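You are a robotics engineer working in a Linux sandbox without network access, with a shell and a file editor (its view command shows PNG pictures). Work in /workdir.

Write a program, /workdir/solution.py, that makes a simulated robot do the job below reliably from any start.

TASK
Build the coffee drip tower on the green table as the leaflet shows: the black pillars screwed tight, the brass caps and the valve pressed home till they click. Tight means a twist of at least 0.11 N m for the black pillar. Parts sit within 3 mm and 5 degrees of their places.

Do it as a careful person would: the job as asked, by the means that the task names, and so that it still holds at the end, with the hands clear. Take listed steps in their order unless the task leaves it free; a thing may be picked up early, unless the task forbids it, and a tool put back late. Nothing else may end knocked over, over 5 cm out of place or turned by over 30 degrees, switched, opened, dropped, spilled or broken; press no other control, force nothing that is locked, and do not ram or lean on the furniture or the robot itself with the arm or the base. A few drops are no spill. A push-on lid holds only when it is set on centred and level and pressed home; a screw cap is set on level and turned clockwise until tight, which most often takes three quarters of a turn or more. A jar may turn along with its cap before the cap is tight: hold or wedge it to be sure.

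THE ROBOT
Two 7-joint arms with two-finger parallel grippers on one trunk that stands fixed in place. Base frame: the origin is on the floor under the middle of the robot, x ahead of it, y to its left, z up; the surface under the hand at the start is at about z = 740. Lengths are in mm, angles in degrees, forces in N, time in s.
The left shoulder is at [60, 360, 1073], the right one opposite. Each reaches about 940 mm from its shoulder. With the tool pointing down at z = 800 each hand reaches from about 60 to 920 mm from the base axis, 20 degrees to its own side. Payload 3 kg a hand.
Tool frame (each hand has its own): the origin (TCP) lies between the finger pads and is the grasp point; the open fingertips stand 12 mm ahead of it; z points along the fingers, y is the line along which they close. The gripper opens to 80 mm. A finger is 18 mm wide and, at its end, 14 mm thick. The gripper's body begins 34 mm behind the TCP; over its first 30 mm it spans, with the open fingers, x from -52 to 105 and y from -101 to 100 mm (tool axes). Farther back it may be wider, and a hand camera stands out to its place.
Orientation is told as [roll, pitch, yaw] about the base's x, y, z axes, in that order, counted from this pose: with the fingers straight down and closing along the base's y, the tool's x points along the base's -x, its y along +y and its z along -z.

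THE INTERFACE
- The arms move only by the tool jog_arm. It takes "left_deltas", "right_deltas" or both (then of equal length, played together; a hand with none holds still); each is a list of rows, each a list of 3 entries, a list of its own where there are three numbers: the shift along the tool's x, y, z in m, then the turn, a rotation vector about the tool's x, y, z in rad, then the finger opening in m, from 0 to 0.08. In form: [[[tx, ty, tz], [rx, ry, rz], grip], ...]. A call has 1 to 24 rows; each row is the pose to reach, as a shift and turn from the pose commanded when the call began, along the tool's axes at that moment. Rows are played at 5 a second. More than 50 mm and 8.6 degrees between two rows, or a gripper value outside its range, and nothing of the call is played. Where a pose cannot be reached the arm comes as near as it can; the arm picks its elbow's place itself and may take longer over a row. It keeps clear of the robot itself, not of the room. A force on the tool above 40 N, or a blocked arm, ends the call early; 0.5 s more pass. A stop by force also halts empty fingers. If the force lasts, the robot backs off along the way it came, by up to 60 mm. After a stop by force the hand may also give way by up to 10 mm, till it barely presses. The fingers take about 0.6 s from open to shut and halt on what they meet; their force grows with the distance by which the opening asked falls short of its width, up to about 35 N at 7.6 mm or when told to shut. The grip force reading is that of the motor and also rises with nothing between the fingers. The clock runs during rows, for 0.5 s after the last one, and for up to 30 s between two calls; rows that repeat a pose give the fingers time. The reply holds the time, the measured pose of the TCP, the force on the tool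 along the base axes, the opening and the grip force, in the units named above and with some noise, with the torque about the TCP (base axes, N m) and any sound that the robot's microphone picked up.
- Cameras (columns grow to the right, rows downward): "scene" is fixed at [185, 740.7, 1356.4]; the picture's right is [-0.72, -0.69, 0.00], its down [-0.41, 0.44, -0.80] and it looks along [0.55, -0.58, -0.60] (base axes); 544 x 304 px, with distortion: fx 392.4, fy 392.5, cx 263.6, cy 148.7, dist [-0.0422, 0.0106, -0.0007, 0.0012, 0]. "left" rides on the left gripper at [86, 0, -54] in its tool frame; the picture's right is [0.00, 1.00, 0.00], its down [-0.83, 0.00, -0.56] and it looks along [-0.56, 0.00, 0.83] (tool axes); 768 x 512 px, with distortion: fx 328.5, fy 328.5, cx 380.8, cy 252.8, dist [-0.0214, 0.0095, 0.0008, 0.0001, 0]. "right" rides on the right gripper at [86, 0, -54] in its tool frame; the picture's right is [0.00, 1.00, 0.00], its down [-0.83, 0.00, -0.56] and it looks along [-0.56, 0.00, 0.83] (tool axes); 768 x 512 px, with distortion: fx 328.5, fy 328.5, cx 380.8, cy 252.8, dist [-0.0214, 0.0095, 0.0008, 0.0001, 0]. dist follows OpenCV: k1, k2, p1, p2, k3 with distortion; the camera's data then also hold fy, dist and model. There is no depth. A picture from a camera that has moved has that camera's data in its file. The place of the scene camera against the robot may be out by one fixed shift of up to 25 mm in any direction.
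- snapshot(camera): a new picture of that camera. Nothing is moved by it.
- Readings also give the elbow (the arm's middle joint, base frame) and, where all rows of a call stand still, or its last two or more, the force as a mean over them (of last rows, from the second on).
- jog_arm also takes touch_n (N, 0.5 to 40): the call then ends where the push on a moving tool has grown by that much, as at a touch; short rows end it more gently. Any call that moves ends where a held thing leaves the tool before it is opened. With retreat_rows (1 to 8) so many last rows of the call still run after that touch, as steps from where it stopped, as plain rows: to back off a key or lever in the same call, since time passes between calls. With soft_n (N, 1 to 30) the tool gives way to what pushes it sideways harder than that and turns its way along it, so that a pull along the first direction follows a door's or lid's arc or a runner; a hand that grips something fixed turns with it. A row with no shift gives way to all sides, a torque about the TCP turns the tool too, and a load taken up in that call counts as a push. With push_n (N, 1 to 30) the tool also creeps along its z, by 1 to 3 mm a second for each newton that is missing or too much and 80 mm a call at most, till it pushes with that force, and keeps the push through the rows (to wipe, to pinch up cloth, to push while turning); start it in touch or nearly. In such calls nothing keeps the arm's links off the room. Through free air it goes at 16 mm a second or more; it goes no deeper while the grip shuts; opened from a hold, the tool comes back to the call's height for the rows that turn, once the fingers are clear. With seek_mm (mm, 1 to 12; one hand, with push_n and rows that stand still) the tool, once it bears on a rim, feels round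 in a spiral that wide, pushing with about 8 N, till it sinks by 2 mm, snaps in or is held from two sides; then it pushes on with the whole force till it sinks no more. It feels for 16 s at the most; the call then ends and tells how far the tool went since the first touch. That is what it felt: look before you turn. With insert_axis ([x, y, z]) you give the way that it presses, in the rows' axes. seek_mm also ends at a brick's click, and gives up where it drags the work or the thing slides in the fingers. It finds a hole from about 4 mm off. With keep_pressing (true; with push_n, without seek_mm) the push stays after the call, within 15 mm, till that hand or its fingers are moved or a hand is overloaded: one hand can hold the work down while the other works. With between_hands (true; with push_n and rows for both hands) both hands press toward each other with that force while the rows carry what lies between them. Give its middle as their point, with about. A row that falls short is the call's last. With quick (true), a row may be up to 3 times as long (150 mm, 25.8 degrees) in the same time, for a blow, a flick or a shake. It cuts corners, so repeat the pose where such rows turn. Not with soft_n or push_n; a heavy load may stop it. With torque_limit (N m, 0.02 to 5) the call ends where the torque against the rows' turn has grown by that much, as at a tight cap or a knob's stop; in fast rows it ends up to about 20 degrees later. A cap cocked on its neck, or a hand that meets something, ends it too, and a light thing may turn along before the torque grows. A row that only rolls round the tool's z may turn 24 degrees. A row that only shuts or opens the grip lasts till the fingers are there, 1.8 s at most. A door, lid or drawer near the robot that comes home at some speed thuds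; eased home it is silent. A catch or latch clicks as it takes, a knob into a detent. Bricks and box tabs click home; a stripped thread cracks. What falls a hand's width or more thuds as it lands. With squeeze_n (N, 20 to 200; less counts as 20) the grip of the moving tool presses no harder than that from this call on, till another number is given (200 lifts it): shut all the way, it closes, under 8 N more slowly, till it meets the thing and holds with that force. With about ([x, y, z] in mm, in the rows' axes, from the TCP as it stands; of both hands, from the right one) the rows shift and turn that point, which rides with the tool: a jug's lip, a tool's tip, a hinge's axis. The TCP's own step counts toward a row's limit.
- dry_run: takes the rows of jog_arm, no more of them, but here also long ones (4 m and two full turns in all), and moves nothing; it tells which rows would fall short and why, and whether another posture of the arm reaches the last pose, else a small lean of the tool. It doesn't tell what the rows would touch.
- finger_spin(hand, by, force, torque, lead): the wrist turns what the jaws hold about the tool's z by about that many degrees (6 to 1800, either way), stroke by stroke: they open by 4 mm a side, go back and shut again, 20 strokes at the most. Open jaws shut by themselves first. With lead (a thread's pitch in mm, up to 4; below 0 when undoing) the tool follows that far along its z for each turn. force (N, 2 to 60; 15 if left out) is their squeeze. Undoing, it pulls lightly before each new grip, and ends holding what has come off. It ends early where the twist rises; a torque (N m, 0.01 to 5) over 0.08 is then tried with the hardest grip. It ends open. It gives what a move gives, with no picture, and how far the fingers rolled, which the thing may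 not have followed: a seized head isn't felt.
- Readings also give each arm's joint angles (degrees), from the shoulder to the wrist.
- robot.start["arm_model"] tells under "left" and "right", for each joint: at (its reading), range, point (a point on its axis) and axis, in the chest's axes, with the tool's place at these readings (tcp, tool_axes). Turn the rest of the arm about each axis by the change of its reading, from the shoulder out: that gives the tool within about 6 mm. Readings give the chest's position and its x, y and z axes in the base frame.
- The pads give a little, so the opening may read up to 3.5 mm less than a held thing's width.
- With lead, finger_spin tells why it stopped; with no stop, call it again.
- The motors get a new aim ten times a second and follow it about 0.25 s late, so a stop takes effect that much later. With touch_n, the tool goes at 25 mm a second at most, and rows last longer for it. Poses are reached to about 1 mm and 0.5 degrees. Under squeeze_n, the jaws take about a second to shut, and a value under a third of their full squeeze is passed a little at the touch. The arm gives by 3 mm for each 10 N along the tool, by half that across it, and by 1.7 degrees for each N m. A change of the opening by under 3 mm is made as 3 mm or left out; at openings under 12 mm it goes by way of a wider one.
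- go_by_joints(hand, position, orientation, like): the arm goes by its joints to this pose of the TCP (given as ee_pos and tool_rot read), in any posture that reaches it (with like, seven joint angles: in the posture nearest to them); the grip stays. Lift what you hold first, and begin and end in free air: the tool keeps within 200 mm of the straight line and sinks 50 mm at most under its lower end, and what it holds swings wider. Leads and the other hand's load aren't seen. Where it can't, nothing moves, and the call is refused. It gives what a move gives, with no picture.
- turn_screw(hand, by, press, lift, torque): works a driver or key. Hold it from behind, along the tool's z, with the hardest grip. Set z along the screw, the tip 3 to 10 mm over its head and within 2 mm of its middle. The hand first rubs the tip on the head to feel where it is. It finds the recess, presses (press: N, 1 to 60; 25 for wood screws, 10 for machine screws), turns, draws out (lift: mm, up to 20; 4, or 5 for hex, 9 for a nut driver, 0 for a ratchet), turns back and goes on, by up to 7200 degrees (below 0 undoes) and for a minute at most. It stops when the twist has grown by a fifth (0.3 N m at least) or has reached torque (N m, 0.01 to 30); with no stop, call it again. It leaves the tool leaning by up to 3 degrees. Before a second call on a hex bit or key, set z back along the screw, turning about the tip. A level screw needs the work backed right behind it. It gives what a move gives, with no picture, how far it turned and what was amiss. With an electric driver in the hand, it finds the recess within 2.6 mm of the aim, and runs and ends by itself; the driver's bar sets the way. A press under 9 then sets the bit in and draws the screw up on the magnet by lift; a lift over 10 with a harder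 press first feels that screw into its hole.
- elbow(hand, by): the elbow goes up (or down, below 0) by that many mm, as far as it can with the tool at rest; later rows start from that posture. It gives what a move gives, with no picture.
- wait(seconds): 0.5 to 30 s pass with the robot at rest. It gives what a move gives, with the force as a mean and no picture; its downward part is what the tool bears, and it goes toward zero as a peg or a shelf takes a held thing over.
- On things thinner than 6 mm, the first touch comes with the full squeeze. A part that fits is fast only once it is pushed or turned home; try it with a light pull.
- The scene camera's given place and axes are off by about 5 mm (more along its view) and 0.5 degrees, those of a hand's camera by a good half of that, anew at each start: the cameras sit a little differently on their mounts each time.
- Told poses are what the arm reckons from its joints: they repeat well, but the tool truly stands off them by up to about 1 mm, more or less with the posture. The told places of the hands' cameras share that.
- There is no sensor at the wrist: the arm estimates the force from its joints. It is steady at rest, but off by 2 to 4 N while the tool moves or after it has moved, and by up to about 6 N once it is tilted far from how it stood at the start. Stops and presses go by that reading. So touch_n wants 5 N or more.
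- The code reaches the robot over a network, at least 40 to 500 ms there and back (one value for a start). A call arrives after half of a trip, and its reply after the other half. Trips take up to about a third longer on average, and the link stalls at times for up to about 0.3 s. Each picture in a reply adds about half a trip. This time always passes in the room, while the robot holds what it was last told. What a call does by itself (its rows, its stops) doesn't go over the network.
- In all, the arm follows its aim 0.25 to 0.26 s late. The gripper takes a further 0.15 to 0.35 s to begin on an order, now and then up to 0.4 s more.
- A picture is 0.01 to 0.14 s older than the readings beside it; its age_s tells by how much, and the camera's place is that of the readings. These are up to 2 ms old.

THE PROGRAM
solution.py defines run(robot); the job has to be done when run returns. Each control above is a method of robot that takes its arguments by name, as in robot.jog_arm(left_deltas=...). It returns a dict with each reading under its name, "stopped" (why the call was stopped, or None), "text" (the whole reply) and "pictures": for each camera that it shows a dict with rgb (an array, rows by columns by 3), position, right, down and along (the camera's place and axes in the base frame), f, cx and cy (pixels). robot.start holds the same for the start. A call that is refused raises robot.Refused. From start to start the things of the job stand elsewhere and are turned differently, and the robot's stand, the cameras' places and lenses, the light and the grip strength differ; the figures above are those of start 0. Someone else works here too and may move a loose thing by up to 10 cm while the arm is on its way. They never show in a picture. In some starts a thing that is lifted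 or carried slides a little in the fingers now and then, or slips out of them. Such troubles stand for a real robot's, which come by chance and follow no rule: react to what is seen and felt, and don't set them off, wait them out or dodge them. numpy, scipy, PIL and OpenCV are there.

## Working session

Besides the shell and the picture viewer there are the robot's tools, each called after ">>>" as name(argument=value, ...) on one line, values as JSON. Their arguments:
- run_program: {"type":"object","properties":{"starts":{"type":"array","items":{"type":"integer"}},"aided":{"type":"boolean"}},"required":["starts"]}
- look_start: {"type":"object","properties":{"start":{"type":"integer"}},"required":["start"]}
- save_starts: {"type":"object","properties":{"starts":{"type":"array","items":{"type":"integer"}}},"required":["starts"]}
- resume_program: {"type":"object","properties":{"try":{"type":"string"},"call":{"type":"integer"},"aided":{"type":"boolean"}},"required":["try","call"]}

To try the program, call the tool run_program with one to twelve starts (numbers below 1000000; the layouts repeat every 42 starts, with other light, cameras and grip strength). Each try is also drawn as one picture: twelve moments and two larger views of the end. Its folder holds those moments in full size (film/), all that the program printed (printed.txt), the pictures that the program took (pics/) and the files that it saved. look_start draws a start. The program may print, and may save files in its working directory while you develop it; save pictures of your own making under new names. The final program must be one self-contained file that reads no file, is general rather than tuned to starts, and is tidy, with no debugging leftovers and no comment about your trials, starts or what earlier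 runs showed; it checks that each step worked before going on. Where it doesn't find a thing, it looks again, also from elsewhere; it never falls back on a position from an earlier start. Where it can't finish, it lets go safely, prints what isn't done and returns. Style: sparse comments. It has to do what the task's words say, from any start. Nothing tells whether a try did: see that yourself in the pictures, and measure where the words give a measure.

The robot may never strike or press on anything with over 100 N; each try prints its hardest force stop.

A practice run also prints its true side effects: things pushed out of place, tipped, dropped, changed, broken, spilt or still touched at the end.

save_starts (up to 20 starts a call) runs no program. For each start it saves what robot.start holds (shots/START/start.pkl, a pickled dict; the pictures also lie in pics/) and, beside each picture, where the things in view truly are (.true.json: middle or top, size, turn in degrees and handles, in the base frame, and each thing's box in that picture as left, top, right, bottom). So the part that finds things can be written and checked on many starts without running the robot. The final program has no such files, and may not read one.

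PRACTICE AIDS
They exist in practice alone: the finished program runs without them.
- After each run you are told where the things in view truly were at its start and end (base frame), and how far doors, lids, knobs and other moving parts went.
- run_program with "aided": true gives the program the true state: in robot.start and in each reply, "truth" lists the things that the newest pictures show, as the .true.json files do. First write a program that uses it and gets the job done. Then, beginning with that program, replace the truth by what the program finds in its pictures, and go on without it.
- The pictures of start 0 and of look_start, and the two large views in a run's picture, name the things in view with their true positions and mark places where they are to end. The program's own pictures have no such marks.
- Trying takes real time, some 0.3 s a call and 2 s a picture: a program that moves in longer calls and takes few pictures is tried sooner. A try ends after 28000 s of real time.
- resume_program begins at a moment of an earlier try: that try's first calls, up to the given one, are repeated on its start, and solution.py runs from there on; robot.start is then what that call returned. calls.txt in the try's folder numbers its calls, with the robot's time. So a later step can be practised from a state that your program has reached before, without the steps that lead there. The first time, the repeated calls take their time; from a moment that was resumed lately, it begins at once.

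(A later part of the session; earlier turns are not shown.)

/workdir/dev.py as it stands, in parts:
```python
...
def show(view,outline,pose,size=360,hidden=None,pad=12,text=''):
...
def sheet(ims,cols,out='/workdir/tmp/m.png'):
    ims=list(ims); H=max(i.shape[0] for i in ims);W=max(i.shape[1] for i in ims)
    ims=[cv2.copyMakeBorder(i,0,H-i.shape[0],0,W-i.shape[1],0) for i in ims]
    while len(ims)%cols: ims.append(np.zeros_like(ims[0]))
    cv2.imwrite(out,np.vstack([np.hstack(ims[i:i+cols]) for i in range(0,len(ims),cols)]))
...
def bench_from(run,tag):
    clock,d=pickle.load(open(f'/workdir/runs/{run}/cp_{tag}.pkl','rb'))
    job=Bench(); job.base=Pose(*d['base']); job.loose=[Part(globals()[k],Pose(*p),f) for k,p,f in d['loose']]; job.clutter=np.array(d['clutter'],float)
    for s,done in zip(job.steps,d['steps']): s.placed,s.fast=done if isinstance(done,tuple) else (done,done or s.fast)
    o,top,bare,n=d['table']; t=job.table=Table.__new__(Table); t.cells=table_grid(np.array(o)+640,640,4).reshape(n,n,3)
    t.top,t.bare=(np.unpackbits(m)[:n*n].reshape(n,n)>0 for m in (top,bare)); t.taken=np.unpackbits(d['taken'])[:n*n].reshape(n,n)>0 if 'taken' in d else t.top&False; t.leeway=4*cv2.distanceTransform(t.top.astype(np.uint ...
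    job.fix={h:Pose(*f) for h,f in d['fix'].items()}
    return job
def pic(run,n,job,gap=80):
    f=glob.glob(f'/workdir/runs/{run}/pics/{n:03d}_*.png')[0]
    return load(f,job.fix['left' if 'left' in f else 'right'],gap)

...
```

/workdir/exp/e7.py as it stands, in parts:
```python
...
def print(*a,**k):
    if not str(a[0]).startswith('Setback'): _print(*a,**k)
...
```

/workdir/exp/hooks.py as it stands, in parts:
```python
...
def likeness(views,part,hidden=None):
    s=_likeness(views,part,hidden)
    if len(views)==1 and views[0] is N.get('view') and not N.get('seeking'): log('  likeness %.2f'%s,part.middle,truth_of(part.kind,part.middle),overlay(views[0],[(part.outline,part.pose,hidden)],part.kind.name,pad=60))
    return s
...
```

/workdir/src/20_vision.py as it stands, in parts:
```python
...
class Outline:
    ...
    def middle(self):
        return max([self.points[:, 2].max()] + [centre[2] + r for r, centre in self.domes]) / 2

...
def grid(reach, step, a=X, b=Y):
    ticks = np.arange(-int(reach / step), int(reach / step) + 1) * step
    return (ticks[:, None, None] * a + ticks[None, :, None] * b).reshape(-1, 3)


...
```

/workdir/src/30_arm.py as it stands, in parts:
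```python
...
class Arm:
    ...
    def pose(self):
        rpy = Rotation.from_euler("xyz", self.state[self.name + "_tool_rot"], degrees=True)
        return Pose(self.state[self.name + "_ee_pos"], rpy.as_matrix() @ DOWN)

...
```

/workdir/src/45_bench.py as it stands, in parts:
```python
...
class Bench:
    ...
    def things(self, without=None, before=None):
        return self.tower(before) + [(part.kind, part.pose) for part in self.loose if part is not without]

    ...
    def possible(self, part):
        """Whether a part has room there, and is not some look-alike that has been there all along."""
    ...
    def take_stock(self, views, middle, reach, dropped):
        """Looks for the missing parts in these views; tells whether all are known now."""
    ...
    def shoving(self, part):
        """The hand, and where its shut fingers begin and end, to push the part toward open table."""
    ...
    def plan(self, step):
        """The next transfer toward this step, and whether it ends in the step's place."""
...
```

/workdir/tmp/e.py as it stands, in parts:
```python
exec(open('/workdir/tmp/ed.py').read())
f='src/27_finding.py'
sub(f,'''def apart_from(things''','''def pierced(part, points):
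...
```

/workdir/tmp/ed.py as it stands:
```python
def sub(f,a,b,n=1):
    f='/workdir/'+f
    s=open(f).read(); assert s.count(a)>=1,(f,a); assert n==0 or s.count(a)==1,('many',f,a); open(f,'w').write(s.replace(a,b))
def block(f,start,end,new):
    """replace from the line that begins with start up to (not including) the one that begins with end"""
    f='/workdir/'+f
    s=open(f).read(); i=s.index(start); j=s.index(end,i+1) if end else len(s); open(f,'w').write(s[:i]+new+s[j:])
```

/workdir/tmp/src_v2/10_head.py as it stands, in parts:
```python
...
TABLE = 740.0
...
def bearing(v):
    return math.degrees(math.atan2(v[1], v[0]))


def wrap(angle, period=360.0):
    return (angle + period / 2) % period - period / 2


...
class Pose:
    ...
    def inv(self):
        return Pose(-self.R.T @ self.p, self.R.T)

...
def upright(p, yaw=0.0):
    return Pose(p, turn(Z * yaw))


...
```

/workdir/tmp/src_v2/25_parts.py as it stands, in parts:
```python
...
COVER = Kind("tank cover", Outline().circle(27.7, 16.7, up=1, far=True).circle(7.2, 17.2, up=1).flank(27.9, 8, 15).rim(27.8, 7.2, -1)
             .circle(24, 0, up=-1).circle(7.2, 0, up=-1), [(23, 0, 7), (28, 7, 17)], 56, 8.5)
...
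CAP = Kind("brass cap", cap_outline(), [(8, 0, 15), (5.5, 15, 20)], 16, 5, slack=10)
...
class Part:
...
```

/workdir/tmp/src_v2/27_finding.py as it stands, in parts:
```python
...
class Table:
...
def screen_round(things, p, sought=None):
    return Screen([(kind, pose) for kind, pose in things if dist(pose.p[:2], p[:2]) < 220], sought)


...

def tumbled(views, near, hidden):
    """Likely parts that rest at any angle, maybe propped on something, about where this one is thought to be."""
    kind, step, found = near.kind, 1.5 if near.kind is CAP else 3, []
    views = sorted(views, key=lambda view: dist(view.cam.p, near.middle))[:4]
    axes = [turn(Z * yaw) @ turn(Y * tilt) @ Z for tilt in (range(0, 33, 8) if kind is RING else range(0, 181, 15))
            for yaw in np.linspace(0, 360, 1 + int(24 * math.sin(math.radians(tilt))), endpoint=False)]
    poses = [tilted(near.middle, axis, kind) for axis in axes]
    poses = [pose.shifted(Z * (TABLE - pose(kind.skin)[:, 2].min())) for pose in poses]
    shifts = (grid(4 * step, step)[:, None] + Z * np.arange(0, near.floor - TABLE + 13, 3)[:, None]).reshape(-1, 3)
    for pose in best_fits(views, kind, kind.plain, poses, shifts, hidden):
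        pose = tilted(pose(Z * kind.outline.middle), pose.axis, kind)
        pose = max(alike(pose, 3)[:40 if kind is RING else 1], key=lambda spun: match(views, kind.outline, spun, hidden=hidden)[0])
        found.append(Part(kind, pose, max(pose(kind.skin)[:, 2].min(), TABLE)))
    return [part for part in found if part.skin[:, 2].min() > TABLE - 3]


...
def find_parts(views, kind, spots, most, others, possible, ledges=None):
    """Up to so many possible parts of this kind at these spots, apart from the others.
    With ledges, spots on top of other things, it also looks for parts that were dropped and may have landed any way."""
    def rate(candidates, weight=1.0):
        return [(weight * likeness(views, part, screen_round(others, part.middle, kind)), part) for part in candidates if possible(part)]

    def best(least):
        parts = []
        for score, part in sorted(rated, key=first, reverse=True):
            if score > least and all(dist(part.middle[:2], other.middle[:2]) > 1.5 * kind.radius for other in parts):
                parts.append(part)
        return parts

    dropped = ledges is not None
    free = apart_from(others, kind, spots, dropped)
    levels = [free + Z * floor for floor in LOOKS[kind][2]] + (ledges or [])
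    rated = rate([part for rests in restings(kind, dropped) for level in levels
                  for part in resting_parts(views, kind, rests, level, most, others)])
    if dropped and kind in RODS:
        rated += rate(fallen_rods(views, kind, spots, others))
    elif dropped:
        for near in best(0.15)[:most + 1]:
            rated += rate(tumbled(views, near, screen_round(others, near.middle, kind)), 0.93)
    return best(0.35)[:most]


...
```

```bash
cd /workdir; cat > tmp/t31.py <<'E'
exec(open('dev.py').read())
run='059_start148'
job=bench_from(run,'00'); job.loose=[p for p in job.loose if p.kind is not COVER]
sets=[(49,51,54),(69,71,73,75),(58,60,63,65,69,71,73,75)]
fs=sorted(f for f in glob.glob(f'runs/{run}/pics/*.png'))
print([os.path.basename(f)[:9] for f in fs[28:40]])
T=np.array([665,-10,762.])
for s in sets[:1]+sets[2:]:
    views=[pic(run,n,job) for n in s]
    hidden=screen_round(job.things(),T,COVER)
    t=time.time()
    for near in ([665,-10],[678,-12],[655,-8]):
        got=tumbled(views,Part(COVER,upright([*near,TABLE])),hidden)
        print(s,near,[(p.middle.round(),round(p.tilt),round(likeness(views,p,hidden),2),job.possible(p)) for p in got][:3],time.time()-t)
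    n=len(job.loose); job.take_stock(views,np.array([651,-6,740.]),190,True); print([(p.middle,p.tilt,likeness(views,p,hidden)) for p in job.loose[n:]]); del job.loose[n:]
views=[pic(run,n,job) for n in sets[0]]
sheet([show(v,COVER.outline,upright(T-Z*8),pad=80) for v in views],3)
E
python3 tmp/t31.py
```

```text
['075_right', '078_right', '081_right', '085_right', '089_left.', '096_left.', '103_left.', '116_left.', '122_right', '124_right', '132_right', '146_right']
(49, 51, 54) [665, -10] [(array([665., -10., 763.]), 48, 0.66, True), (array([665., -10., 763.]), 48, 0.66, True), (array([665., -10., 763.]), 48, 0.66, True)] 3.7526280879974365
(49, 51, 54) [678, -12] [(array([665., -10., 763.]), 48, 0.66, True), (array([665., -10., 763.]), 48, 0.66, True), (array([665., -10., 763.]), 48, 0.66, True)] 7.514202117919922
(49, 51, 54) [655, -8] [(array([665., -10., 763.]), 48, 0.66, True), (array([665., -10., 763.]), 48, 0.66, True), (array([665., -10., 763.]), 48, 0.66, True)] 10.841213703155518
[(array([580.47,   3.84, 771.6 ]), 0.0, 0.43238157467574795)]
(58, 60, 63, 65, 69, 71, 73, 75) [665, -10] [(array([665., -10., 762.]), 48, 0.61, True), (array([665., -10., 762.]), 48, 0.61, True), (array([665., -10., 762.]), 48, 0.61, True)] 5.216084957122803
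(58, 60, 63, 65, 69, 71, 73, 75) [678, -12] [(array([665., -10., 762.]), 48, 0.61, True), (array([665., -10., 762.]), 48, 0.61, True), (array([667., -10., 762.]), 143, 0.47, True)] 10.199074029922485
(58, 60, 63, 65, 69, 71, 73, 75) [655, -8] [(array([665., -10., 762.]), 48, 0.61, True), (array([665., -10., 762.]), 48, 0.61, True), (array([665., -10., 762.]), 48, 0.61, True)] 14.928952932357788
[(array([572.98,  10.74, 771.6 ]), 0.0, 0.3913071495016501)]
```

View /workdir/tmp/m.png

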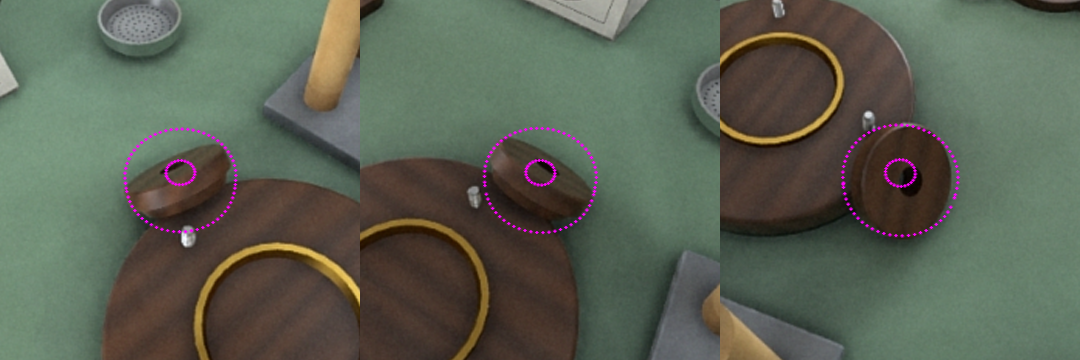

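```bash
cd /workdir; cp -r src tmp/src_v3; grep -h "^  stock 1[0-9]" runs/05[4-9]*/log.txt | grep -o "('tank cover', \[[^]]*\], [0-9]*, [0-9.]*" | awk '{print $NF}' | sort | head -3
cat > tmp/p1.py <<'E'
exec(open('tmp/ed.py').read())
sub('src/27_finding.py','''        for near in best(0.15)[:most + 1]:
            rated += rate(tumbled(views, near, screen_round(others, near.middle, kind)), 0.93)
    return best(0.35)[:most]''','''        for rank, near in enumerate(best(0.1)[:most + 5]):
            if rank <= most or len(best(0.5)) < most:
                rated += rate(tumbled(views, near, screen_round(others, near.middle, kind)), 0.93)
    return best(0.48 if kind is COVER else 0.35)[:most]''')
E
python3 tmp/p1.py
cat > tmp/t31.py <<'E'
exec(open('dev.py').read())
run='059_start148'
job=bench_from(run,'00'); job.loose=[p for p in job.loose if p.kind is not COVER]
sets=[(49,51,54),(58,60,63,65,69,71,73,75),(78,81,85)]
T=np.array([665,-10,762.])
_t=tumbled
def tumbled(views,near,hidden):
    r=_t(views,near,hidden); print('  seed',near.middle,'%.2f'%likeness(views,near,hidden),[(p.middle.round().tolist(),round(p.tilt),round(likeness(views,p,hidden),2)) for p in r][:1]); return r
for s in sets:
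    views=[pic(run,n,job) for n in s]
    hidden=screen_round(job.things(),T,COVER)
    t=time.time()
    n=len(job.loose); job.take_stock(views,np.array([651,-6,740.]),190,True); print([(p.middle,p.tilt,likeness(views,p,hidden)) for p in job.loose[n:]],time.time()-t); del job.loose[n:]
E
python3 tmp/t31.py
```

```text
0.51
0.77
0.8
  seed [580.47   3.84 771.6 ] 0.43 [([576.0, -3.0, 755.0], 164, 0.0)]
  seed [639.09 -15.19 771.6 ] 0.24 [([654.0, -13.0, 760.0], 178, 0.23)]
  seed [800.61  44.59 760.6 ] 0.10 [([808.0, 57.0, 779.0], 75, 0.36)]
[] 21.072160959243774
  seed [572.98  10.74 771.6 ] 0.39 [([577.0, -4.0, 755.0], 161, 0.0)]
  seed [636.11 -12.88 771.6 ] 0.27 [([650.0, -18.0, 756.0], 8, 0.24)]
  seed [807.56  40.88 760.6 ] 0.16 [([794.0, 48.0, 766.0], 56, 0.33)]
[] 27.568310737609863
  seed [586.35   7.57 771.6 ] 0.43 [([590.0, 16.0, 762.0], 166, 0.0)]
[] 6.300198078155518
```

```bash
cd /workdir; cat > tmp/p1.py <<'E'
exec(open('tmp/ed.py').read())
sub('src/27_finding.py','''def tumbled(views, near, hidden):
    """Likely parts that rest at any angle, maybe propped on something, about where this one is thought to be."""
    kind, step, found = near.kind, 1.5 if near.kind is CAP else 3, []''','''def tumbled(views, near, hidden, steps):
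    """Likely parts that rest at any angle, maybe propped on something, within so many steps of where this one is thought to be."""
    kind, step, found = near.kind, 1.5 if near.kind is CAP else 3, []''')
sub('src/27_finding.py','grid(4 * step, step)[:, None]','grid(steps * step, step)[:, None]')
sub('src/27_finding.py','''        for rank, near in enumerate(best(0.1)[:most + 5]):
            if rank <= most or len(best(0.5)) < most:
                rated += rate(tumbled(views, near, screen_round(others, near.middle, kind)), 0.93)
''','''        for steps, near in itertools.product((4, 9), best(0.15)[:most + 1]):
            if steps == 4 or len(best(0.48)) < most:
                rated += rate(tumbled(views, near, screen_round(others, near.middle, kind), steps), 0.93)
''')
E
python3 tmp/p1.py; sed -i 's/def tumbled(views,near,hidden):/def tumbled(views,near,hidden,steps):/; s/r=_t(views,near,hidden)/r=_t(views,near,hidden,steps)/' tmp/t31.py; grep -n "tumbled" src/*.py exp/hooks.py; /usr/bin/time -v python3 tmp/t31.py 2>&1 | grep -v "^\s[A-Z]" ; grep -n "def match" -A22 src/20_vision.py
```

```text
src/27_finding.py:216:def tumbled(views, near, hidden, steps):
src/27_finding.py:302:                rated += rate(tumbled(views, near, screen_round(others, near.middle, kind), steps), 0.93)
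bash: line 328: /usr/bin/time: No such file or directory
228:def match(views, outline, pose, shifts=np.zeros((1, 3)), hidden=None):
229-    """Mean edge strength along the outline, for each shift of the part."""
230-    total, count = np.zeros(len(shifts)), 0
231-    for view in views:
232-        points, _, normals = trace(view, outline, pose, hidden)
233-        if len(points):
234-            pixels = view.project(pose(points)[:, None] + shifts)
235-            total += (view.edge(pixels, normals) * view.sees(pixels)).sum(0)
236-            count += len(points)
237-    return total / max(count, 16)
238-
239-
240-def edge_targets(view, outline, pose, width, hidden=None):
241-    """For each outline point, the nearest strong edge along its normal, and a weight."""
242-    points, pixels, normals = trace(view, outline, pose, hidden)
243-    if not len(points):
244-        return points, normals, np.zeros(0), np.zeros(0)
245-    steps = np.arange(-width - 0.5, width + 0.51, 0.25)
246-    strength = view.edge(pixels[:, None] + normals[:, None] * steps[:, None], normals)
247-    inner = strength[:, 1:-1]
248-    peaks = inner * ((inner >= strength[:, :-2]) & (inner > strength[:, 2:])) * np.exp(-0.5 * (steps[1:-1] / (1.2 * width)) ** 2)
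249-    best = peaks.argmax(1) + 1
250-    near = np.clip(best[:, None] + np.arange(-3, 4), 0, len(steps) - 1)
```

```bash
cd /workdir; python3 tmp/t31.py 2>&1
```

```text
  seed [580.47   3.84 771.6 ] 0.43 [([576.0, -3.0, 755.0], 164, 0.0)]
  seed [639.09 -15.19 771.6 ] 0.24 [([654.0, -13.0, 760.0], 178, 0.23)]
  seed [580.47   3.84 771.6 ] 0.43 [([576.0, 24.0, 761.0], 170, 0.0)]
  seed [639.09 -15.19 771.6 ] 0.24 [([665.0, -10.0, 763.0], 48, 0.66)]
[(array([664.68,  -9.54, 763.12]), 47.65208024285844, 0.664091415247978)] 59.70772886276245
  seed [572.98  10.74 771.6 ] 0.39 [([577.0, -4.0, 755.0], 161, 0.0)]
  seed [636.11 -12.88 771.6 ] 0.27 [([650.0, -18.0, 756.0], 8, 0.24)]
  seed [572.98  10.74 771.6 ] 0.39 [([578.0, -2.0, 760.0], 160, 0.0)]
  seed [636.11 -12.88 771.6 ] 0.27 [([665.0, -10.0, 762.0], 48, 0.61)]
[(array([665.34,  -9.76, 761.56]), 47.80315673109263, 0.6062412306578081)] 75.81734156608582
  seed [586.35   7.57 771.6 ] 0.43 [([590.0, 16.0, 762.0], 166, 0.0)]
  seed [586.35   7.57 771.6 ] 0.43 [([590.0, 16.0, 762.0], 166, 0.0)]
[] 25.45215678215027
```

```bash
cd /workdir; cat > tmp/t32.py <<'E'
exec(open('dev.py').read())
run='059_start148'
job=bench_from(run,'00'); job.loose=[p for p in job.loose if p.kind is not COVER]
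views=[pic(run,n,job) for n in (49,51,54)]
T=np.array([665,-10,762.]); hidden=screen_round(job.things(),T,COVER)
part=max(tumbled(views,Part(COVER,upright([665,-10,TABLE])),hidden,4),key=lambda p:likeness(views,p,hidden))
print(part.middle,part.pose.axis,part.floor)
D=lambda g:'%.0f/%.0f'%(wrap(bearing(g.R[:,1])-90),np.degrees(np.arcsin(-g.R[2,0])))
for tag in ('00','01','03','08','12','20'):
    job=bench_from(run,tag); job.loose=[p for p in job.loose if p.kind is not COVER]+[part]; part.ease=None
    step=[s for s in job.steps if not s.done][0]; t=time.time()
    try:
        tr,final=job.plan(step); print(tag,step.kind.name,'->',tr.part.kind.name,tr.hand,'%.1f'%tr.cost,D(tr.start@tr.hold.inv()),tr.end.p,tr.end.axis,'%.0fs'%(time.time()-t))
    except Trouble as e: print(tag,e)
    try: h,a,b=job.shoving(part); print('   shove',h,a.p,D(a),b.p-a.p)
    except Trouble as e: print('  ',e)
E
python3 tmp/t32.py
```

```text
[664.68  -9.54 763.12] [ 0.72 -0.15  0.67] 740.3284021613991
00 black pillar -> tank cover right 23.1 169/-35 [400.   139.17 768.  ] [-0. -1.  0.] 5s
   shove left [630.53  10.18 788.12] -30/-0 [ 32.91 -19.     0.  ]
01 black pillar -> black pillar right 3.2 68/-0 [554.83  63.62 763.  ] [0. 0. 1.] 8s
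   no way to shift the tank cover
03 carafe -> carafe right 6.2 60/6 [576.04  10.58 763.  ] [0. 0. 1.] 9s
   no way to shift the tank cover
08 drip spreader -> drip spreader right 5.8 75/6 [576.62  10.14 916.5 ] [0. 0. 1.] 7s
   no way to shift the tank cover
12 walnut ring -> walnut ring left 3.0 -38/-10 [575.84  10.66 973.  ] [0. 0. 1.] 3s
   no way to shift the tank cover
20 no way to take and place the tank cover
   no way to shift the tank cover
```

```bash
cd /workdir; cat src/40_plan.py
```

```text
# ---------------------------------------------------------------- planning

def clearance(room, arm, pose):
    """The least gap round the arm, its hand and what it holds."""
    boxes = hand_boxes(max(arm.gap, arm.opening))
    gap = min(heights(pose, boxes).min(), room.gaps(pose, boxes).min(), room.arm_gap(Posture(arm.name, pose)) + 5)
    return min(gap, room.gap_round(arm.part.kind, pose @ arm.hold)) if arm.part else gap


def facing_out(hand, p, spin):
    return tool(bearing(p - SHOULDER[hand]) - SIDE[hand] * spin)


def within_reach(hand, pose):
    """The pose, drawn level toward the middle of the arm's range as far as need be."""
    for _ in range(40):
        posture = Posture(hand, pose)
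        if posture.excess < 0 and posture.strain < 3:
            break
        pose = pose.shifted(unit((SHOULDER[hand] + X * 450 - pose.p) * [1, 1, 0]) * 15)
    return pose


def route(room, arm, goal, margin):
    """The shortest way with this margin, from a family of ways over and round things, as a list of stations."""
    hand, start, known = arm.name, arm.pose, {}
    spins = (0, 90) if max(Posture(hand, pose).spin for pose in (start, goal)) > 130 else (0,)
    ends = [(pose.p, clearance(room, arm, pose) - 1.5, Posture(hand, pose).excess + 1) for pose in (start, goal)]

    def clear(pose):
        return Posture(hand, pose).excess < max([0] + [excess - 0.02 * dist(p, pose.p) for p, _, excess in ends]) and \
            clearance(room, arm, pose) >= min([margin] + [gap + (margin - 10) / 60 * dist(p, pose.p) for p, gap, _ in ends])

    def passable(a, b):
        if (a, b) not in known:
            known[a, b] = all(map(clear, steps_to(a, b, 16, 6)[::-1]))
        return known[a, b]

    def refuges(pose):
        inward = unit((SHOULDER[hand] - pose.p) * [1, 1, 0])
        spots = [(pose.p + Z * up + inward * pull, pull) for up in (0, 50, 110, 180, 270, 370) for pull in (0, 70, 150, 280)]
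        found = [Pose(p, pose.R) for p, pull in spots[1:] if pull < 200]
        found += [Pose(p, facing_out(hand, p, spin)) for p, _ in spots[1:] for spin in spins]
        return [pose] + [spot for spot in found if spot.p[2] < 1260 and not room.has_failed(hand, spot) and clear(spot)]

    def effort(a, b):
        return dist(a.p, b.p) + 2.5 * twist(a, b) + 40 * (a is not b)

    ways = sorted(itertools.product(refuges(start), refuges(goal)), key=lambda w: effort(start, w[0]) + effort(*w) + effort(w[1], goal))
    for a, b in ways:
        if (a is start or passable(start, a)) and (b is goal or passable(b, goal)) and passable(a, b):
            return [a] * (a is not start) + [b] * (b is not goal) + [goal]
    return None


def way_out(room, arm, margin):
    """The shift that best gets the hand and its load clear of a tight spot."""
    def ease(by):
        poses = [arm.pose.shifted(by * share) for share in np.linspace(0.1, 1, 10)]
        return sum(min(clearance(room, arm, pose), margin) for pose in poses) - 99 * (Posture(arm.name, poses[-1]).excess > 0)

    slanting = [Z * up + heading(way) * 70 for up in (20, 50) for way in range(0, 360, 20)]
    return Z * 60 if ease(Z * 60) > 10 * margin - 15 else max([Z * 60] + slanting, key=ease)


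def toe(lean):
    """How far the fingertips reach below the TCP."""
    return 12 * math.cos(math.radians(lean)) + 9 * abs(math.sin(math.radians(lean)))


def hold_on(kind, lean, side=0, deeper=0, short=0):
    """An upright part's pose in the frame of a tool that holds it; side is for the rings, which are held by their wall.
    Leaning fingers may stop short of the middle, to reach farther."""
    R = tool(30 if kind is BLACK else 0, lean)
    ahead = R[:, 2] * [1, 1, 0]
    grasp = Pose(Z * (kind.tip - deeper + toe(lean)) - 3.5 * ahead - short * unit(ahead), R)
    if kind is RING:
        grasp = upright(heading(60) * 31.4, 60 + 90 * side) @ grasp
    return grasp.inv()


def hold_lying(part, lean, yaw, along, aside=0, above=0):
    """The same for a part on its side, held that far along it; at yaw 0 the camera looks toward its top."""
    ahead = bearing(part.pose.axis) + yaw
    R, p = tool(ahead, lean), part.pose(Z * along)
    floor = part.floor if part.kind is CAP else max(p[2] - part.kind.width / 2, part.floor)
    p += heading(ahead) * aside - 3.5 * R[:, 2]
    p[2] = max(p[2], floor + 1.2 + above + toe(lean))
    return Pose(p, R).inv() @ part.pose


def fits_hand(kind, hold):
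    return Room(hold(kind.skin)).gaps(Pose(np.zeros(3)), hand_boxes(kind.width)[4:]).min() > 4


def span(kind, hold):
    """The part's width between the fingers."""
    askew = min(abs(hold.axis[1]), 1)
    if kind is CAP:
        return 8 + 8 * math.sqrt(1 - askew ** 2) + 12 * askew
    along = hold.inv().p[2]
    if kind is FILTER and along < 20:
        return 35.2
    return kind.width if kind is not VALVE or along > 80 else 4.2 if along > 20 else 18


def gripped(kind, hold, gap):
    return gap > max(min(kind.width, span(kind, hold)) - 4.5, 1.5)


def centred(kind, found, planned):
    """The hold once the closing fingers have drawn the part between them."""
    if kind is RING:
        return planned.shifted(Z * (found.p[2] - planned.p[2]))
    return Pose([found.p[0], planned.p[1], found.p[2]], planned.R)


def awkwardness(room, hand, pose, gap, rise, back=Z):
    """The cost of working at pose and of coming there from that far back; infinite where that can't be done."""
    boxes, cost = hand_boxes(gap), 0.0
    above = heights(pose, boxes)
    least, tips = min(40.0, 4 + above[4:].min()), above[:4].min()
    if least < 6.5 or tips < -6 or room.has_failed(hand, pose):
        return math.inf
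    for share in np.linspace(0, 1, 2 + int(rise / 25)):
        spot = pose.shifted(back * rise * share)
        posture = Posture(hand, spot)
        if posture.excess > 0:
            return math.inf
        gaps = room.gaps(spot, boxes)
        least = min(least, 1.5 * gaps[:4].min() + 1, gaps[4:].min(), room.arm_gap(posture))
        if least < 2.5:
            return math.inf
        cost = max(cost, posture.strain)
    return cost + 30 / least + 2 * max(-tips, 0)


def way_in(room, hand, part, grasp, gap):
    """The cost of taking a part and the side to come from: from above or, to a lying part, along the fingers."""
    cost = awkwardness(room, hand, grasp, gap, 60)
    if cost < math.inf or not part.lying:
        return cost, Z
    return awkwardness(room, hand, grasp, gap, 60, -grasp.axis) + 4, -grasp.axis
```

```bash
cd /workdir; cat cp.py exp/e7.py mk.sh; python3 cp.py "059_start148:00:5"; ./mk.sh exp/util.py exp/state.py exp/hooks.py exp/e7.py
```

```text
# cp.py RUN:TAG[:STEPS[:DROP[:CALL:KIND,x,y,lostx,losty]]] ... -> exp/state.py holding several states keyed by clock
import sys,pickle,glob,zlib,base64
S={}
for a in sys.argv[1:]:
    run,tag,*rest=a.split(':')
    d=f'/workdir/runs/{run}'
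    clock,state=pickle.load(open(f'{d}/cp_{tag}.pkl','rb'))
    L=[l.split() for l in open(d+'/calls.txt')]
    c=min(L,key=lambda l:abs(float(l[1])-clock))
    state['STEPS']=int(rest[0]) if rest else 99; state['DROP']=eval(rest[1]) if len(rest)>1 else None
    if len(rest)>2:
        c=[l for l in L if l[0]==rest[2]][0]; clock=float(c[1]); k,x,y,lx,ly=rest[3].split(',')
        state['loose'].remove(min([p for p in state['loose'] if p[0]==k],key=lambda p:(p[1][0][0]-float(x))**2+(p[1][0][1]-float(y))**2)); state['lost']=[float(lx),float(ly),900]
    S[clock]=state; print(run,c,clock)
open('/workdir/exp/state.py','w').write('STATES=pickle.loads(zlib.decompress(base64.b64decode(%r)))\n'%base64.b64encode(zlib.compress(pickle.dumps(S))))
_print=print
def print(*a,**k):
    if not str(a[0]).startswith('Setback'): _print(*a,**k)
def run(robot):
    if 'STATES' in globals(): robot.start['pictures']={h:robot.snapshot(camera=h)['pictures'][h] for h in HANDS}
    job=Job(robot)
    try:
        if 'STATES' in globals():
            state=STATES[min(STATES,key=lambda c:abs(c-robot.start['clock']))]; restore(job,state); globals().update(STEPS=state['STEPS'],DROP=state['DROP'])
        else:
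            job.survey(robot.start)
        n=0
        for step in job.steps:
            n+=not step.done
            if n>globals().get('STEPS',99): break
            job.do(step)
        job.wind_up()
        print('finished',job.arms['left'].state['clock'],[s.done for s in job.steps].count(True))
    except Trouble as e: job.wind_up(); print('TROUBLE',e,[s.done for s in job.steps].count(True))
    except Exception: print(traceback.format_exc()[-400:])
#!/bin/bash
# mk.sh [experiment.py]: build solution.py
cd /workdir; cat src/*.py "$@" > solution.py; python3 -m py_compile solution.py
059_start148 ['29', '45.4', 's', 'jog_arm'] 45.4
```

>>> resume_program(try="059_start148", call=29, aided=true)

```text
start 148: the program ran to its end; ended at 684 s after 152 calls; force stops 0; side effects: none; picture: runs/060_start148/film.png
truly, at the start (base frame, mm): beech pillar middle [653.0, -116.0, 811.0], turned -84.0 degrees; beech pillar middle [658.0, -170.0, 811.0], turned -84.0 degrees; beech pillar middle [664.0, -225.0, 811.0], turned -84.0 degrees; walnut ring middle [545.0, 186.0, 745.0], turned -98.0 degrees; walnut ring middle [703.0, 194.0, 745.0], turned -111.0 degrees; amber carafe middle [387.0, 236.0, 774.0], turned 15.0 degrees; grounds glass middle [489.0, 330.0, 774.0], turned 90.0 degrees; blue drip tank middle [717.0, 328.0, 779.0], turned -133.0 degrees; stem filter middle [815.0, -288.0, 766.0], turned 23.0 degrees; drip spreader middle [781.0, -84.0, 748.0], turned -121.0 degrees; tank cover middle [712.0, 29.0, 748.0], turned -107.0 degrees; black pillar middle [583.0, -123.0, 814.0], turned -84.0 degrees; brass cap middle [433.0, 75.0, 748.0], turned 75.0 degrees; black pillar middle [589.0, -178.0, 814.0], turned -84.0 degrees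; brass cap middle [439.0, -184.0, 748.0], turned -168.0 degrees; black pillar middle [595.0, -232.0, 814.0], turned -84.0 degrees
truly, at the end (base frame, mm): beech pillar middle [653.0, -116.0, 811.0], turned -84.0 degrees; beech pillar middle [659.0, -170.0, 811.0], turned -84.0 degrees; beech pillar middle [664.0, -225.0, 811.0], turned -84.0 degrees; walnut ring middle [545.0, 186.0, 745.0], turned -98.0 degrees; walnut ring middle [586.0, 5.0, 868.0], turned -102.0 degrees; amber carafe middle [571.0, 9.0, 797.0], turned 4.0 degrees; grounds glass middle [489.0, 330.0, 774.0], turned 90.0 degrees; blue drip tank middle [717.0, 328.0, 779.0], turned -133.0 degrees; stem filter middle [815.0, -288.0, 766.0], turned 23.0 degrees; drip spreader middle [781.0, -84.0, 748.0], turned -121.0 degrees; tank cover middle [401.0, 131.0, 748.0], turned -32.0 degrees; black pillar middle [628.0, -4.0, 825.0], turned -69.0 degrees; brass cap middle [401.0, -231.0, 748.0], turned 50.0 degrees; black pillar middle [533.0, -36.0, 825.0], turned -56.0 degrees; brass cap middle [439.0, -184.0, 748.0], turned -168.0 degrees; black pillar middle [553.0, 62.0, 825.0], turned -144.0 degrees
finished 683.6 6
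```

```bash
cd /workdir; sed -n 1,24p runs/060_start148/log.txt | cut -c1-230
```

```text
PLAN tank cover right cost 7.7 pick [711.5  29.4 748.6] 15/-0 stage [400.  130.6 740. ] 90/-0 14.6s
  likeness 0.81 [711.7  30.3 748.6] T[712.0, 29.0, 748.0] tilt 0 d001
  took: moved [0.2 0.9 0. ] gap 55.0 hold [-0.4  0.   0.1] [0. 0. 0.]
  hold [-0.   0.7 -0.1] [-0.1 -0.9  0. ] score 0.85 gap 55.0 [399.7 131.4 799.1] tilt 1.3 T[400.0, 130.0, 799.0] tilt 0 d002
    [jog_arm right 82s] touch z 753.7 F [ 1.   0.8 -0.8] gap 55.0
== checkpoint 01 clock 85.6 wall 86
PLAN black pillar left cost 2.9 pick [ 583.1 -122.5  813.6] -54/-0 put -30/-0 5.6s
  elbow left crook 177 off 82 -> 40 [-0.1 -0.2  0.2]
  likeness 0.87 [ 582.5 -123.2  813.6] T[583.0, -123.0, 814.0] tilt 0 d003
  took: moved [-0.6 -0.8  0. ] gap 18.7 hold [ 0.2  0.  -0.4] [0. 0. 0.]
  hold [-0.1 -0.3 -0. ] [-0.8 -0.1 -0. ] score 0.87 gap 18.7 [637.9  10.7 872.1] tilt 1.0 T[638.0, 11.0, 872.0] tilt 1 d004
  tower [580.    9.6] -0.1 guides [ 0. -0.] 0.0 score 0.89 0.89 d005
    [jog_arm left 117s] touch z 863.7 F [ 1.1 -0.1  2.2] gap 18.7
  inserted: short 4.1
    [finger_spin left 179s] fingers rolled: 1000.0 | strokes: 7 z 860.4 F [ 0.7  1.1 -0.4] gap 29.8
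    [finger_spin left 217s] fingers rolled: 418.0 | strokes: 5 | stopped: the twist at the wrist rose to the torque asked for z 859.1 F [-0.5 -0.1  0.5] gap 29.8
    [finger_spin left 230s] fingers rolled: 1.0 | strokes: 2 | stopped: the twist at the wrist rose to the torque asked for z 858.9 F [-0.5  0.4  0. ] gap 29.8
  seat 0.81 [-0.6 -0.4] base [580.6  12.1] -4.5 T[639.0, 7.0, 825.0] tilt 0 d006
== checkpoint 02 clock 232.8 wall 275
PLAN black pillar right cost 3.2 pick [ 594.7 -231.7  813.6] 68/-0 put 11/-0 0.7s
  likeness 0.85 [ 594.2 -231.1  813.6] T[595.0, -232.0, 814.0] tilt 0 d007
  took: moved [-0.5  0.6  0. ] gap 18.7 hold [-0.5  0.  -0.2] [0. 0. 0.]
  hold [-1.   0.7  1. ] [0.7 0.9 0.1] score 0.83 gap 18.7 [555.9  65.5 870.8] tilt 1.1 T[554.0, 64.0, 872.0] tilt 0 d008
  tower [580.7  12.8] -4.5 guides [-0.   0.1] -0.0 score 0.85 0.86 d009
```

```bash
cd /workdir; sed -n 36,48p runs/059_start148/calls.txt | tr '\n' ';'
```

```text
36 86.3 s jog_arm;37 87.2 s jog_arm;38 89.0 s jog_arm;39 92.1 s jog_arm;40 92.2 s snapshot;41 95.5 s jog_arm;42 95.6 s snapshot;43 99.2 s jog_arm;44 99.2 s snapshot;45 119.0 s jog_arm;46 121.2 s jog_arm;47 121.3 s snapshot;48 123.3 s jog_arm;
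```

```bash
cd /workdir; python3 cp.py "059_start148:00:1:None:38:COVER,712,29,651,-6"; ./mk.sh exp/util.py exp/state.py exp/hooks.py exp/e7.py
```

```text
059_start148 ['38', '89.0', 's', 'jog_arm'] 89.0
```

>>> resume_program(try="059_start148", call=38, aided=true)

```text
start 148: the program ran to its end; ended at 341 s after 54 calls; force stops 0; side effects: none; picture: runs/061_start148/film.png
truly, at the start (base frame, mm): beech pillar middle [653.0, -116.0, 811.0], turned -84.0 degrees; beech pillar middle [658.0, -170.0, 811.0], turned -84.0 degrees; beech pillar middle [664.0, -225.0, 811.0], turned -84.0 degrees; walnut ring middle [545.0, 186.0, 745.0], turned -98.0 degrees; walnut ring middle [703.0, 194.0, 745.0], turned -111.0 degrees; amber carafe middle [387.0, 236.0, 774.0], turned 15.0 degrees; grounds glass middle [489.0, 330.0, 774.0], turned 90.0 degrees; blue drip tank middle [717.0, 328.0, 779.0], turned -133.0 degrees; stem filter middle [815.0, -288.0, 766.0], turned 23.0 degrees; drip spreader middle [781.0, -84.0, 748.0], turned -121.0 degrees; tank cover middle [712.0, 29.0, 748.0], turned -107.0 degrees; black pillar middle [583.0, -123.0, 814.0], turned -84.0 degrees; brass cap middle [433.0, 75.0, 748.0], turned 75.0 degrees; black pillar middle [589.0, -178.0, 814.0], turned -84.0 degrees; brass cap middle [439.0, -184.0, 748.0], turned -168.0 degrees; black pillar middle [595.0, -232.0, 814.0], turned -84.0 degrees
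truly, at the end (base frame, mm): beech pillar middle [653.0, -116.0, 811.0], turned -84.0 degrees; beech pillar middle [658.0, -170.0, 811.0], turned -84.0 degrees; beech pillar middle [664.0, -225.0, 811.0], turned -84.0 degrees; walnut ring middle [545.0, 186.0, 745.0], turned -98.0 degrees; walnut ring middle [703.0, 194.0, 745.0], turned -111.0 degrees; amber carafe middle [387.0, 236.0, 774.0], turned 15.0 degrees; grounds glass middle [489.0, 330.0, 774.0], turned 90.0 degrees; blue drip tank middle [717.0, 328.0, 779.0], turned -133.0 degrees; stem filter middle [815.0, -288.0, 766.0], turned 23.0 degrees; drip spreader middle [781.0, -84.0, 748.0], turned -121.0 degrees; tank cover middle [404.0, 125.0, 748.0], turned -49.0 degrees; black pillar middle [639.0, 9.0, 825.0], turned -63.0 degrees; brass cap middle [433.0, 75.0, 748.0], turned 75.0 degrees; black pillar middle [589.0, -178.0, 814.0], turned -84.0 degrees; brass cap middle [439.0, -184.0, 748.0], turned -168.0 degrees; black pillar middle [595.0, -232.0, 814.0], turned -84.0 degrees
finished 340.5 2
```

```bash
cd /workdir; sed -n 1,40p runs/061_start148/log.txt | cut -c1-230
```

```text
SEEK [651.  -6. 900.]
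  refresh 3 base [ 0.1 -0. ] 0.0 forgot []
  stock 3 False []
  refresh 8 base [ 0.1 -0.1] -0.0 forgot []
  stock 8 True [('tank cover', [404.0, 125.0, 749.0], 0, 0.84, 'T[404.0, 125.0, 748.0] tilt 0')]
PLAN black pillar left cost 2.9 pick [ 583.1 -122.5  813.6] -54/-0 put -30/-0 9.5s
  elbow left crook 179 off 79 -> 27 [0.4 0.4 0.2]
  likeness 0.87 [ 582.8 -123.6  813.6] T[583.0, -123.0, 814.0] tilt 0 d001
  took: moved [-0.3 -1.1  0. ] gap 18.7 hold [ 0.2  0.  -0. ] [0. 0. 0.]
  hold [ 0.1 -0.3  0.2] [-0.2  0.  -0.2] score 0.86 gap 18.7 [638.9  10.  871.8] tilt 0.5 T[639.0, 11.0, 872.0] tilt 1 d002
  tower [579.9   9.3] -0.1 guides [-0. -0.] 0.0 score 0.89 0.89 d003
    [jog_arm left 208s] touch z 864.0 F [0.4 0.2 0.3] gap 18.7
  inserted: short 3.8
    [finger_spin left 270s] fingers rolled: 1000.0 | strokes: 7 z 861.3 F [ 0.  -0.7  0. ] gap 29.8
    [finger_spin left 308s] fingers rolled: 418.0 | strokes: 5 | stopped: the twist at the wrist rose to the torque asked for z 860.3 F [-0.4  0.   0.5] gap 29.8
    [finger_spin left 320s] fingers rolled: 1.0 | strokes: 2 | stopped: the twist at the wrist rose to the torque asked for z 860.1 F [-0.6 -0.7 -0.5] gap 29.8
  seat 0.79 [-0.5 -0.2] base [581.7  14.3] -5.0 T[639.0, 9.0, 825.0] tilt 0 d004
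== checkpoint 01 clock 324.3 wall 354
  elbow left crook 314 off 208 -> 67 [ 0.2  0.8 -0.1]
  elbow right crook 314 off 133 -> 59 [ 0.6  0.8 -0.5]
```

```bash
cd /workdir; python3 cp.py "059_start148:00:1:[('cover',('b',84,-19),36,0)]"; ./mk.sh exp/util.py exp/state.py exp/hooks.py exp/e7.py
```

```text
059_start148 ['29', '45.4', 's', 'jog_arm'] 45.4
```

>>> resume_program(try="059_start148", call=29, aided=true)

```text
start 148: the program ran to its end; ended at 481 s after 107 calls; force stops 0; side effects: none; picture: runs/062_start148/film.png
truly, at the start (base frame, mm): beech pillar middle [653.0, -116.0, 811.0], turned -84.0 degrees; beech pillar middle [658.0, -170.0, 811.0], turned -84.0 degrees; beech pillar middle [664.0, -225.0, 811.0], turned -84.0 degrees; walnut ring middle [545.0, 186.0, 745.0], turned -98.0 degrees; walnut ring middle [703.0, 194.0, 745.0], turned -111.0 degrees; amber carafe middle [387.0, 236.0, 774.0], turned 15.0 degrees; grounds glass middle [489.0, 330.0, 774.0], turned 90.0 degrees; blue drip tank middle [717.0, 328.0, 779.0], turned -133.0 degrees; stem filter middle [815.0, -288.0, 766.0], turned 23.0 degrees; drip spreader middle [781.0, -84.0, 748.0], turned -121.0 degrees; tank cover middle [712.0, 29.0, 748.0], turned -107.0 degrees; black pillar middle [583.0, -123.0, 814.0], turned -84.0 degrees; brass cap middle [433.0, 75.0, 748.0], turned 75.0 degrees; black pillar middle [589.0, -178.0, 814.0], turned -84.0 degrees; brass cap middle [439.0, -184.0, 748.0], turned -168.0 degrees; black pillar middle [595.0, -232.0, 814.0], turned -84.0 degrees
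truly, at the end (base frame, mm): beech pillar middle [653.0, -116.0, 811.0], turned -84.0 degrees; beech pillar middle [658.0, -170.0, 811.0], turned -84.0 degrees; beech pillar middle [664.0, -225.0, 811.0], turned -84.0 degrees; walnut ring middle [545.0, 186.0, 745.0], turned -98.0 degrees; walnut ring middle [703.0, 194.0, 745.0], turned -111.0 degrees; amber carafe middle [387.0, 236.0, 774.0], turned 15.0 degrees; grounds glass middle [489.0, 330.0, 774.0], turned 90.0 degrees; blue drip tank middle [717.0, 328.0, 779.0], turned -133.0 degrees; stem filter middle [815.0, -288.0, 766.0], turned 23.0 degrees; drip spreader middle [781.0, -84.0, 748.0], turned -121.0 degrees; tank cover middle [401.0, -50.0, 768.0], turned -180.0 degrees; black pillar middle [639.0, 6.0, 825.0], turned -62.0 degrees; brass cap middle [433.0, 75.0, 748.0], turned 75.0 degrees; black pillar middle [589.0, -178.0, 814.0], turned -84.0 degrees; brass cap middle [439.0, -184.0, 748.0], turned -168.0 degrees; black pillar middle [595.0, -232.0, 814.0], turned -84.0 degrees
finished 481.1 2
```

```bash
cd /workdir; sed -n 1,50p runs/062_start148/log.txt | cut -c1-200
```

```text
PLAN tank cover right cost 7.7 pick [711.5  29.4 748.6] 15/-0 stage [400.  130.6 740. ] 90/-0 14.4s
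  likeness 0.81 [711.5  30.  748.6] T[712.0, 29.0, 748.0] tilt 0 d001
  took: moved [0.  0.6 0. ] gap 55.0 hold [-0.2  0.  -0.2] [0. 0. 0.]
DROPPED tank cover [663.9  -8.4 776. ]
!! TROUBLE the tank cover slipped out
SEEK [663.8  -8.2 833.6]
  refresh 3 base [0.3 0.1] 0.0 forgot []
  stock 3 False []
  refresh 8 base [-0.1 -0.1] 0.0 forgot []
  stock 8 False []
  elbow right crook 182 off 76 -> 12 [0.4 0.1 0. ]
  refresh 3 base [0.  0.1] 0.0 forgot []
  stock 3 True [('tank cover', [667.0, -4.0, 762.0], 45, 0.81, 'T[667.0, -5.0, 761.0] tilt 45')]
PLAN tank cover right cost 25.4 pick [667.   -4.3 761.8] 171/-35 stage [400.  139.2 768. ] 90/10 4.6s
  likeness 0.56 [666.9  -5.2 761.8] T[667.0, -5.0, 761.0] tilt 45 d002
  WAYOUT [53.6 45.  50. ]
  took: moved [-0.1 -0.9  0. ] gap 53.8 hold [ 0.2 -0.  -1.3] [0. 0. 0.]
    [jog_arm right 228s] touch z 770.6 F [ 0.9  0.7 -0.7] gap 53.8
== checkpoint 01 clock 231.4 wall 278
PLAN tank cover right cost 8.0 pick [400.  130.6 768. ] 90/-10 stage [400.  -40.8 768. ] 90/-10 20.1s
  likeness 0.68 [400.1 131.1 768. ] T[400.0, 131.0, 768.0] tilt 90 d003
  took: moved [0.1 0.5 0. ] gap 53.8 hold [-0.1  0.   0.3] [0. 0. 0.]
    [jog_arm right 269s] touch z 771.0 F [0.3 0.6 0. ] gap 53.8
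== checkpoint 02 clock 272.2 wall 331
PLAN tank cover left cost 7.4 pick [400.  -49.4 768. ] -90/-10 stage [400.  -40.8 768. ] -90/-10 20.5s
  likeness 0.23 [400.5 -51.2 768. ] T[401.0, -50.0, 768.0] tilt 90 d004
!! TROUBLE the tank cover is not where it was
SEEK [400.5 -51.2 768. ]
  refresh 3 base [-0.1 -0.4] -0.0 forgot []
  stock 3 True [('tank cover', [563.0, 12.0, 772.0], 0, 0.57, 'T[401.0, -50.0, 768.0] tilt 90')]
PLAN black pillar left cost 2.9 pick [ 583.1 -122.5  813.6] -54/-0 put -30/-0 9.8s
  likeness 0.87 [ 582.7 -123.8  813.6] T[583.0, -123.0, 814.0] tilt 0 d005
  took: moved [-0.4 -1.4  0. ] gap 18.7 hold [-0.3  0.  -0.4] [0. 0. 0.]
  hold [ 0.  -0.3  0.1] [-0.7 -0.   0. ] score 0.86 gap 18.7 [638.3   9.9 870.6] tilt 0.8 T[639.0, 11.0, 871.0] tilt 1 d006
  tower [579.9   9.4] -0.0 guides [-0. -0.] 0.0 score 0.88 0.88 d007
    [jog_arm left 350s] touch z 863.7 F [-0.7  0.3 -0.2] gap 18.7
  inserted: short 4.0
    [finger_spin left 412s] fingers rolled: 1000.0 | strokes: 7 z 860.1 F [-0.1  0.3 -0.5] gap 29.8
    [finger_spin left 450s] fingers rolled: 417.0 | strokes: 5 | stopped: the twist at the wrist rose to the torque asked for z 859.0 F [-0.9  0.1 -1. ] gap 29.8
    [finger_spin left 462s] fingers rolled: 1.0 | strokes: 2 | stopped: the twist at the wrist rose to the torque asked for z 859.2 F [-0.4  0.7  0.2] gap 29.8
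  seat 0.80 [-0.5 -0.4] base [580.9  11.6] -5.3 T[639.0, 6.0, 825.0] tilt 0 d008
== checkpoint 03 clock 465.7 wall 568
  elbow left crook 314 off 220 -> 19 [ 0.4  0.6 -0.7]
```

```bash
cd /workdir; sed -n 140,175p src/25_parts.py; ls runs/062_start148/pics | grep png | tr '\n' ' '; grep -n "class Outline" -A45 src/20_vision.py | head -70
```

```text
        return self.kind.plain if self.lying else self.kind.outline

    @property
    def middle(self):
        return self.pose(Z * self.kind.outline.middle)

    @property
    def at_origin(self):
        """Its pose if it were set down over the origin, much as it rests now."""
        return on_side(self.kind) if self.lying or self.kind is VALVE else upright(np.zeros(3))


038_left.png 039_right.png 042_right.png 057_right.png 059_right.png 062_right.png 066_left.png 068_left.png 071_left.png 073_left.png 077_right.png 079_right.png 081_right.png 083_right.png 086_right.png 089_right.png 091_right.png 094_right.png 110_right.png 127_left.png 129_left.png 131_left.png 134_left.png 137_left.png 144_left.png 156_left.png 115:class Outline:
116-    """Sharp edges, plus the flanks of round pieces, whose outline depends on the eye."""
117-
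118-    def __init__(self):
119-        self.points, self.tangents, self.facing, self.averted = (np.zeros((0, 3)) for _ in range(4))
120-        self.flanks = np.zeros((0, 5))
121-        self.domes = []
122-
123-    @property
124-    def middle(self):
125-        return max([self.points[:, 2].max()] + [centre[2] + r for r, centre in self.domes]) / 2
126-
127-    def _add(self, points, tangents, facing, averted=0.0):
128-        """The points show where the face with normal facing is in view and the one with normal averted is not."""
129-        self.points = np.vstack([self.points, points])
130-        self.tangents = np.vstack([self.tangents, np.broadcast_to(tangents, points.shape)])
131-        self.facing = np.vstack([self.facing, np.broadcast_to(facing, points.shape)])
132-        self.averted = np.vstack([self.averted, np.broadcast_to(averted, points.shape)])
133-        return self
134-
135-    def circle(self, r, z, side=0, up=0, at=(0, 0), arc=(0, 360), far=False):
136-        """side and up give the normal of the face that has to be in view: outward (or inward, below 0) and along z."""
137-        count = max(4, int(math.radians(arc[1] - arc[0]) * r ** 0.6 * 1.3))
138-        a = np.radians(arc[0] + (np.arange(count) + 0.5) / count * (arc[1] - arc[0]))
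139-        out = np.stack([np.cos(a), np.sin(a), 0 * a], 1)
140-        return self._add(out * r + [*at, z], np.cross(Z, out), out * side + Z * up, out * far)
141-
142-    def rim(self, r, z, up):
143-        """The edge between an outer wall and a face that looks up (1) or down (-1)."""
144-        return self.circle(r, z, side=1).circle(r, z, up=up, far=True)
145-
146-    def line(self, a, b, facing=0.0, step=4, averted=0.0):
147-        count = max(2, int(dist(a, b) / step))
148-        return self._add(np.linspace(a, b, 2 * count + 1)[1::2], unit(np.subtract(b, a)), facing, averted)
149-
150-    def crease(self, a, b, face, other):
151-        """An edge between two faces that counts only as a part of the silhouette."""
152-        return self.line(a, b, face, averted=other).line(a, b, other, averted=face)
153-
154-    def dome(self, r, z):
155-        self.domes.append((r, Z * z))
156-        return self
157-
158-    def flank(self, r, z0, z1, r1=None, at=(0, 0), step=3):
159-        r1 = r if r1 is None else r1
160-        share = np.linspace(0, 1, 2 * max(2, int((z1 - z0) / step)) + 1)[1::2]
```

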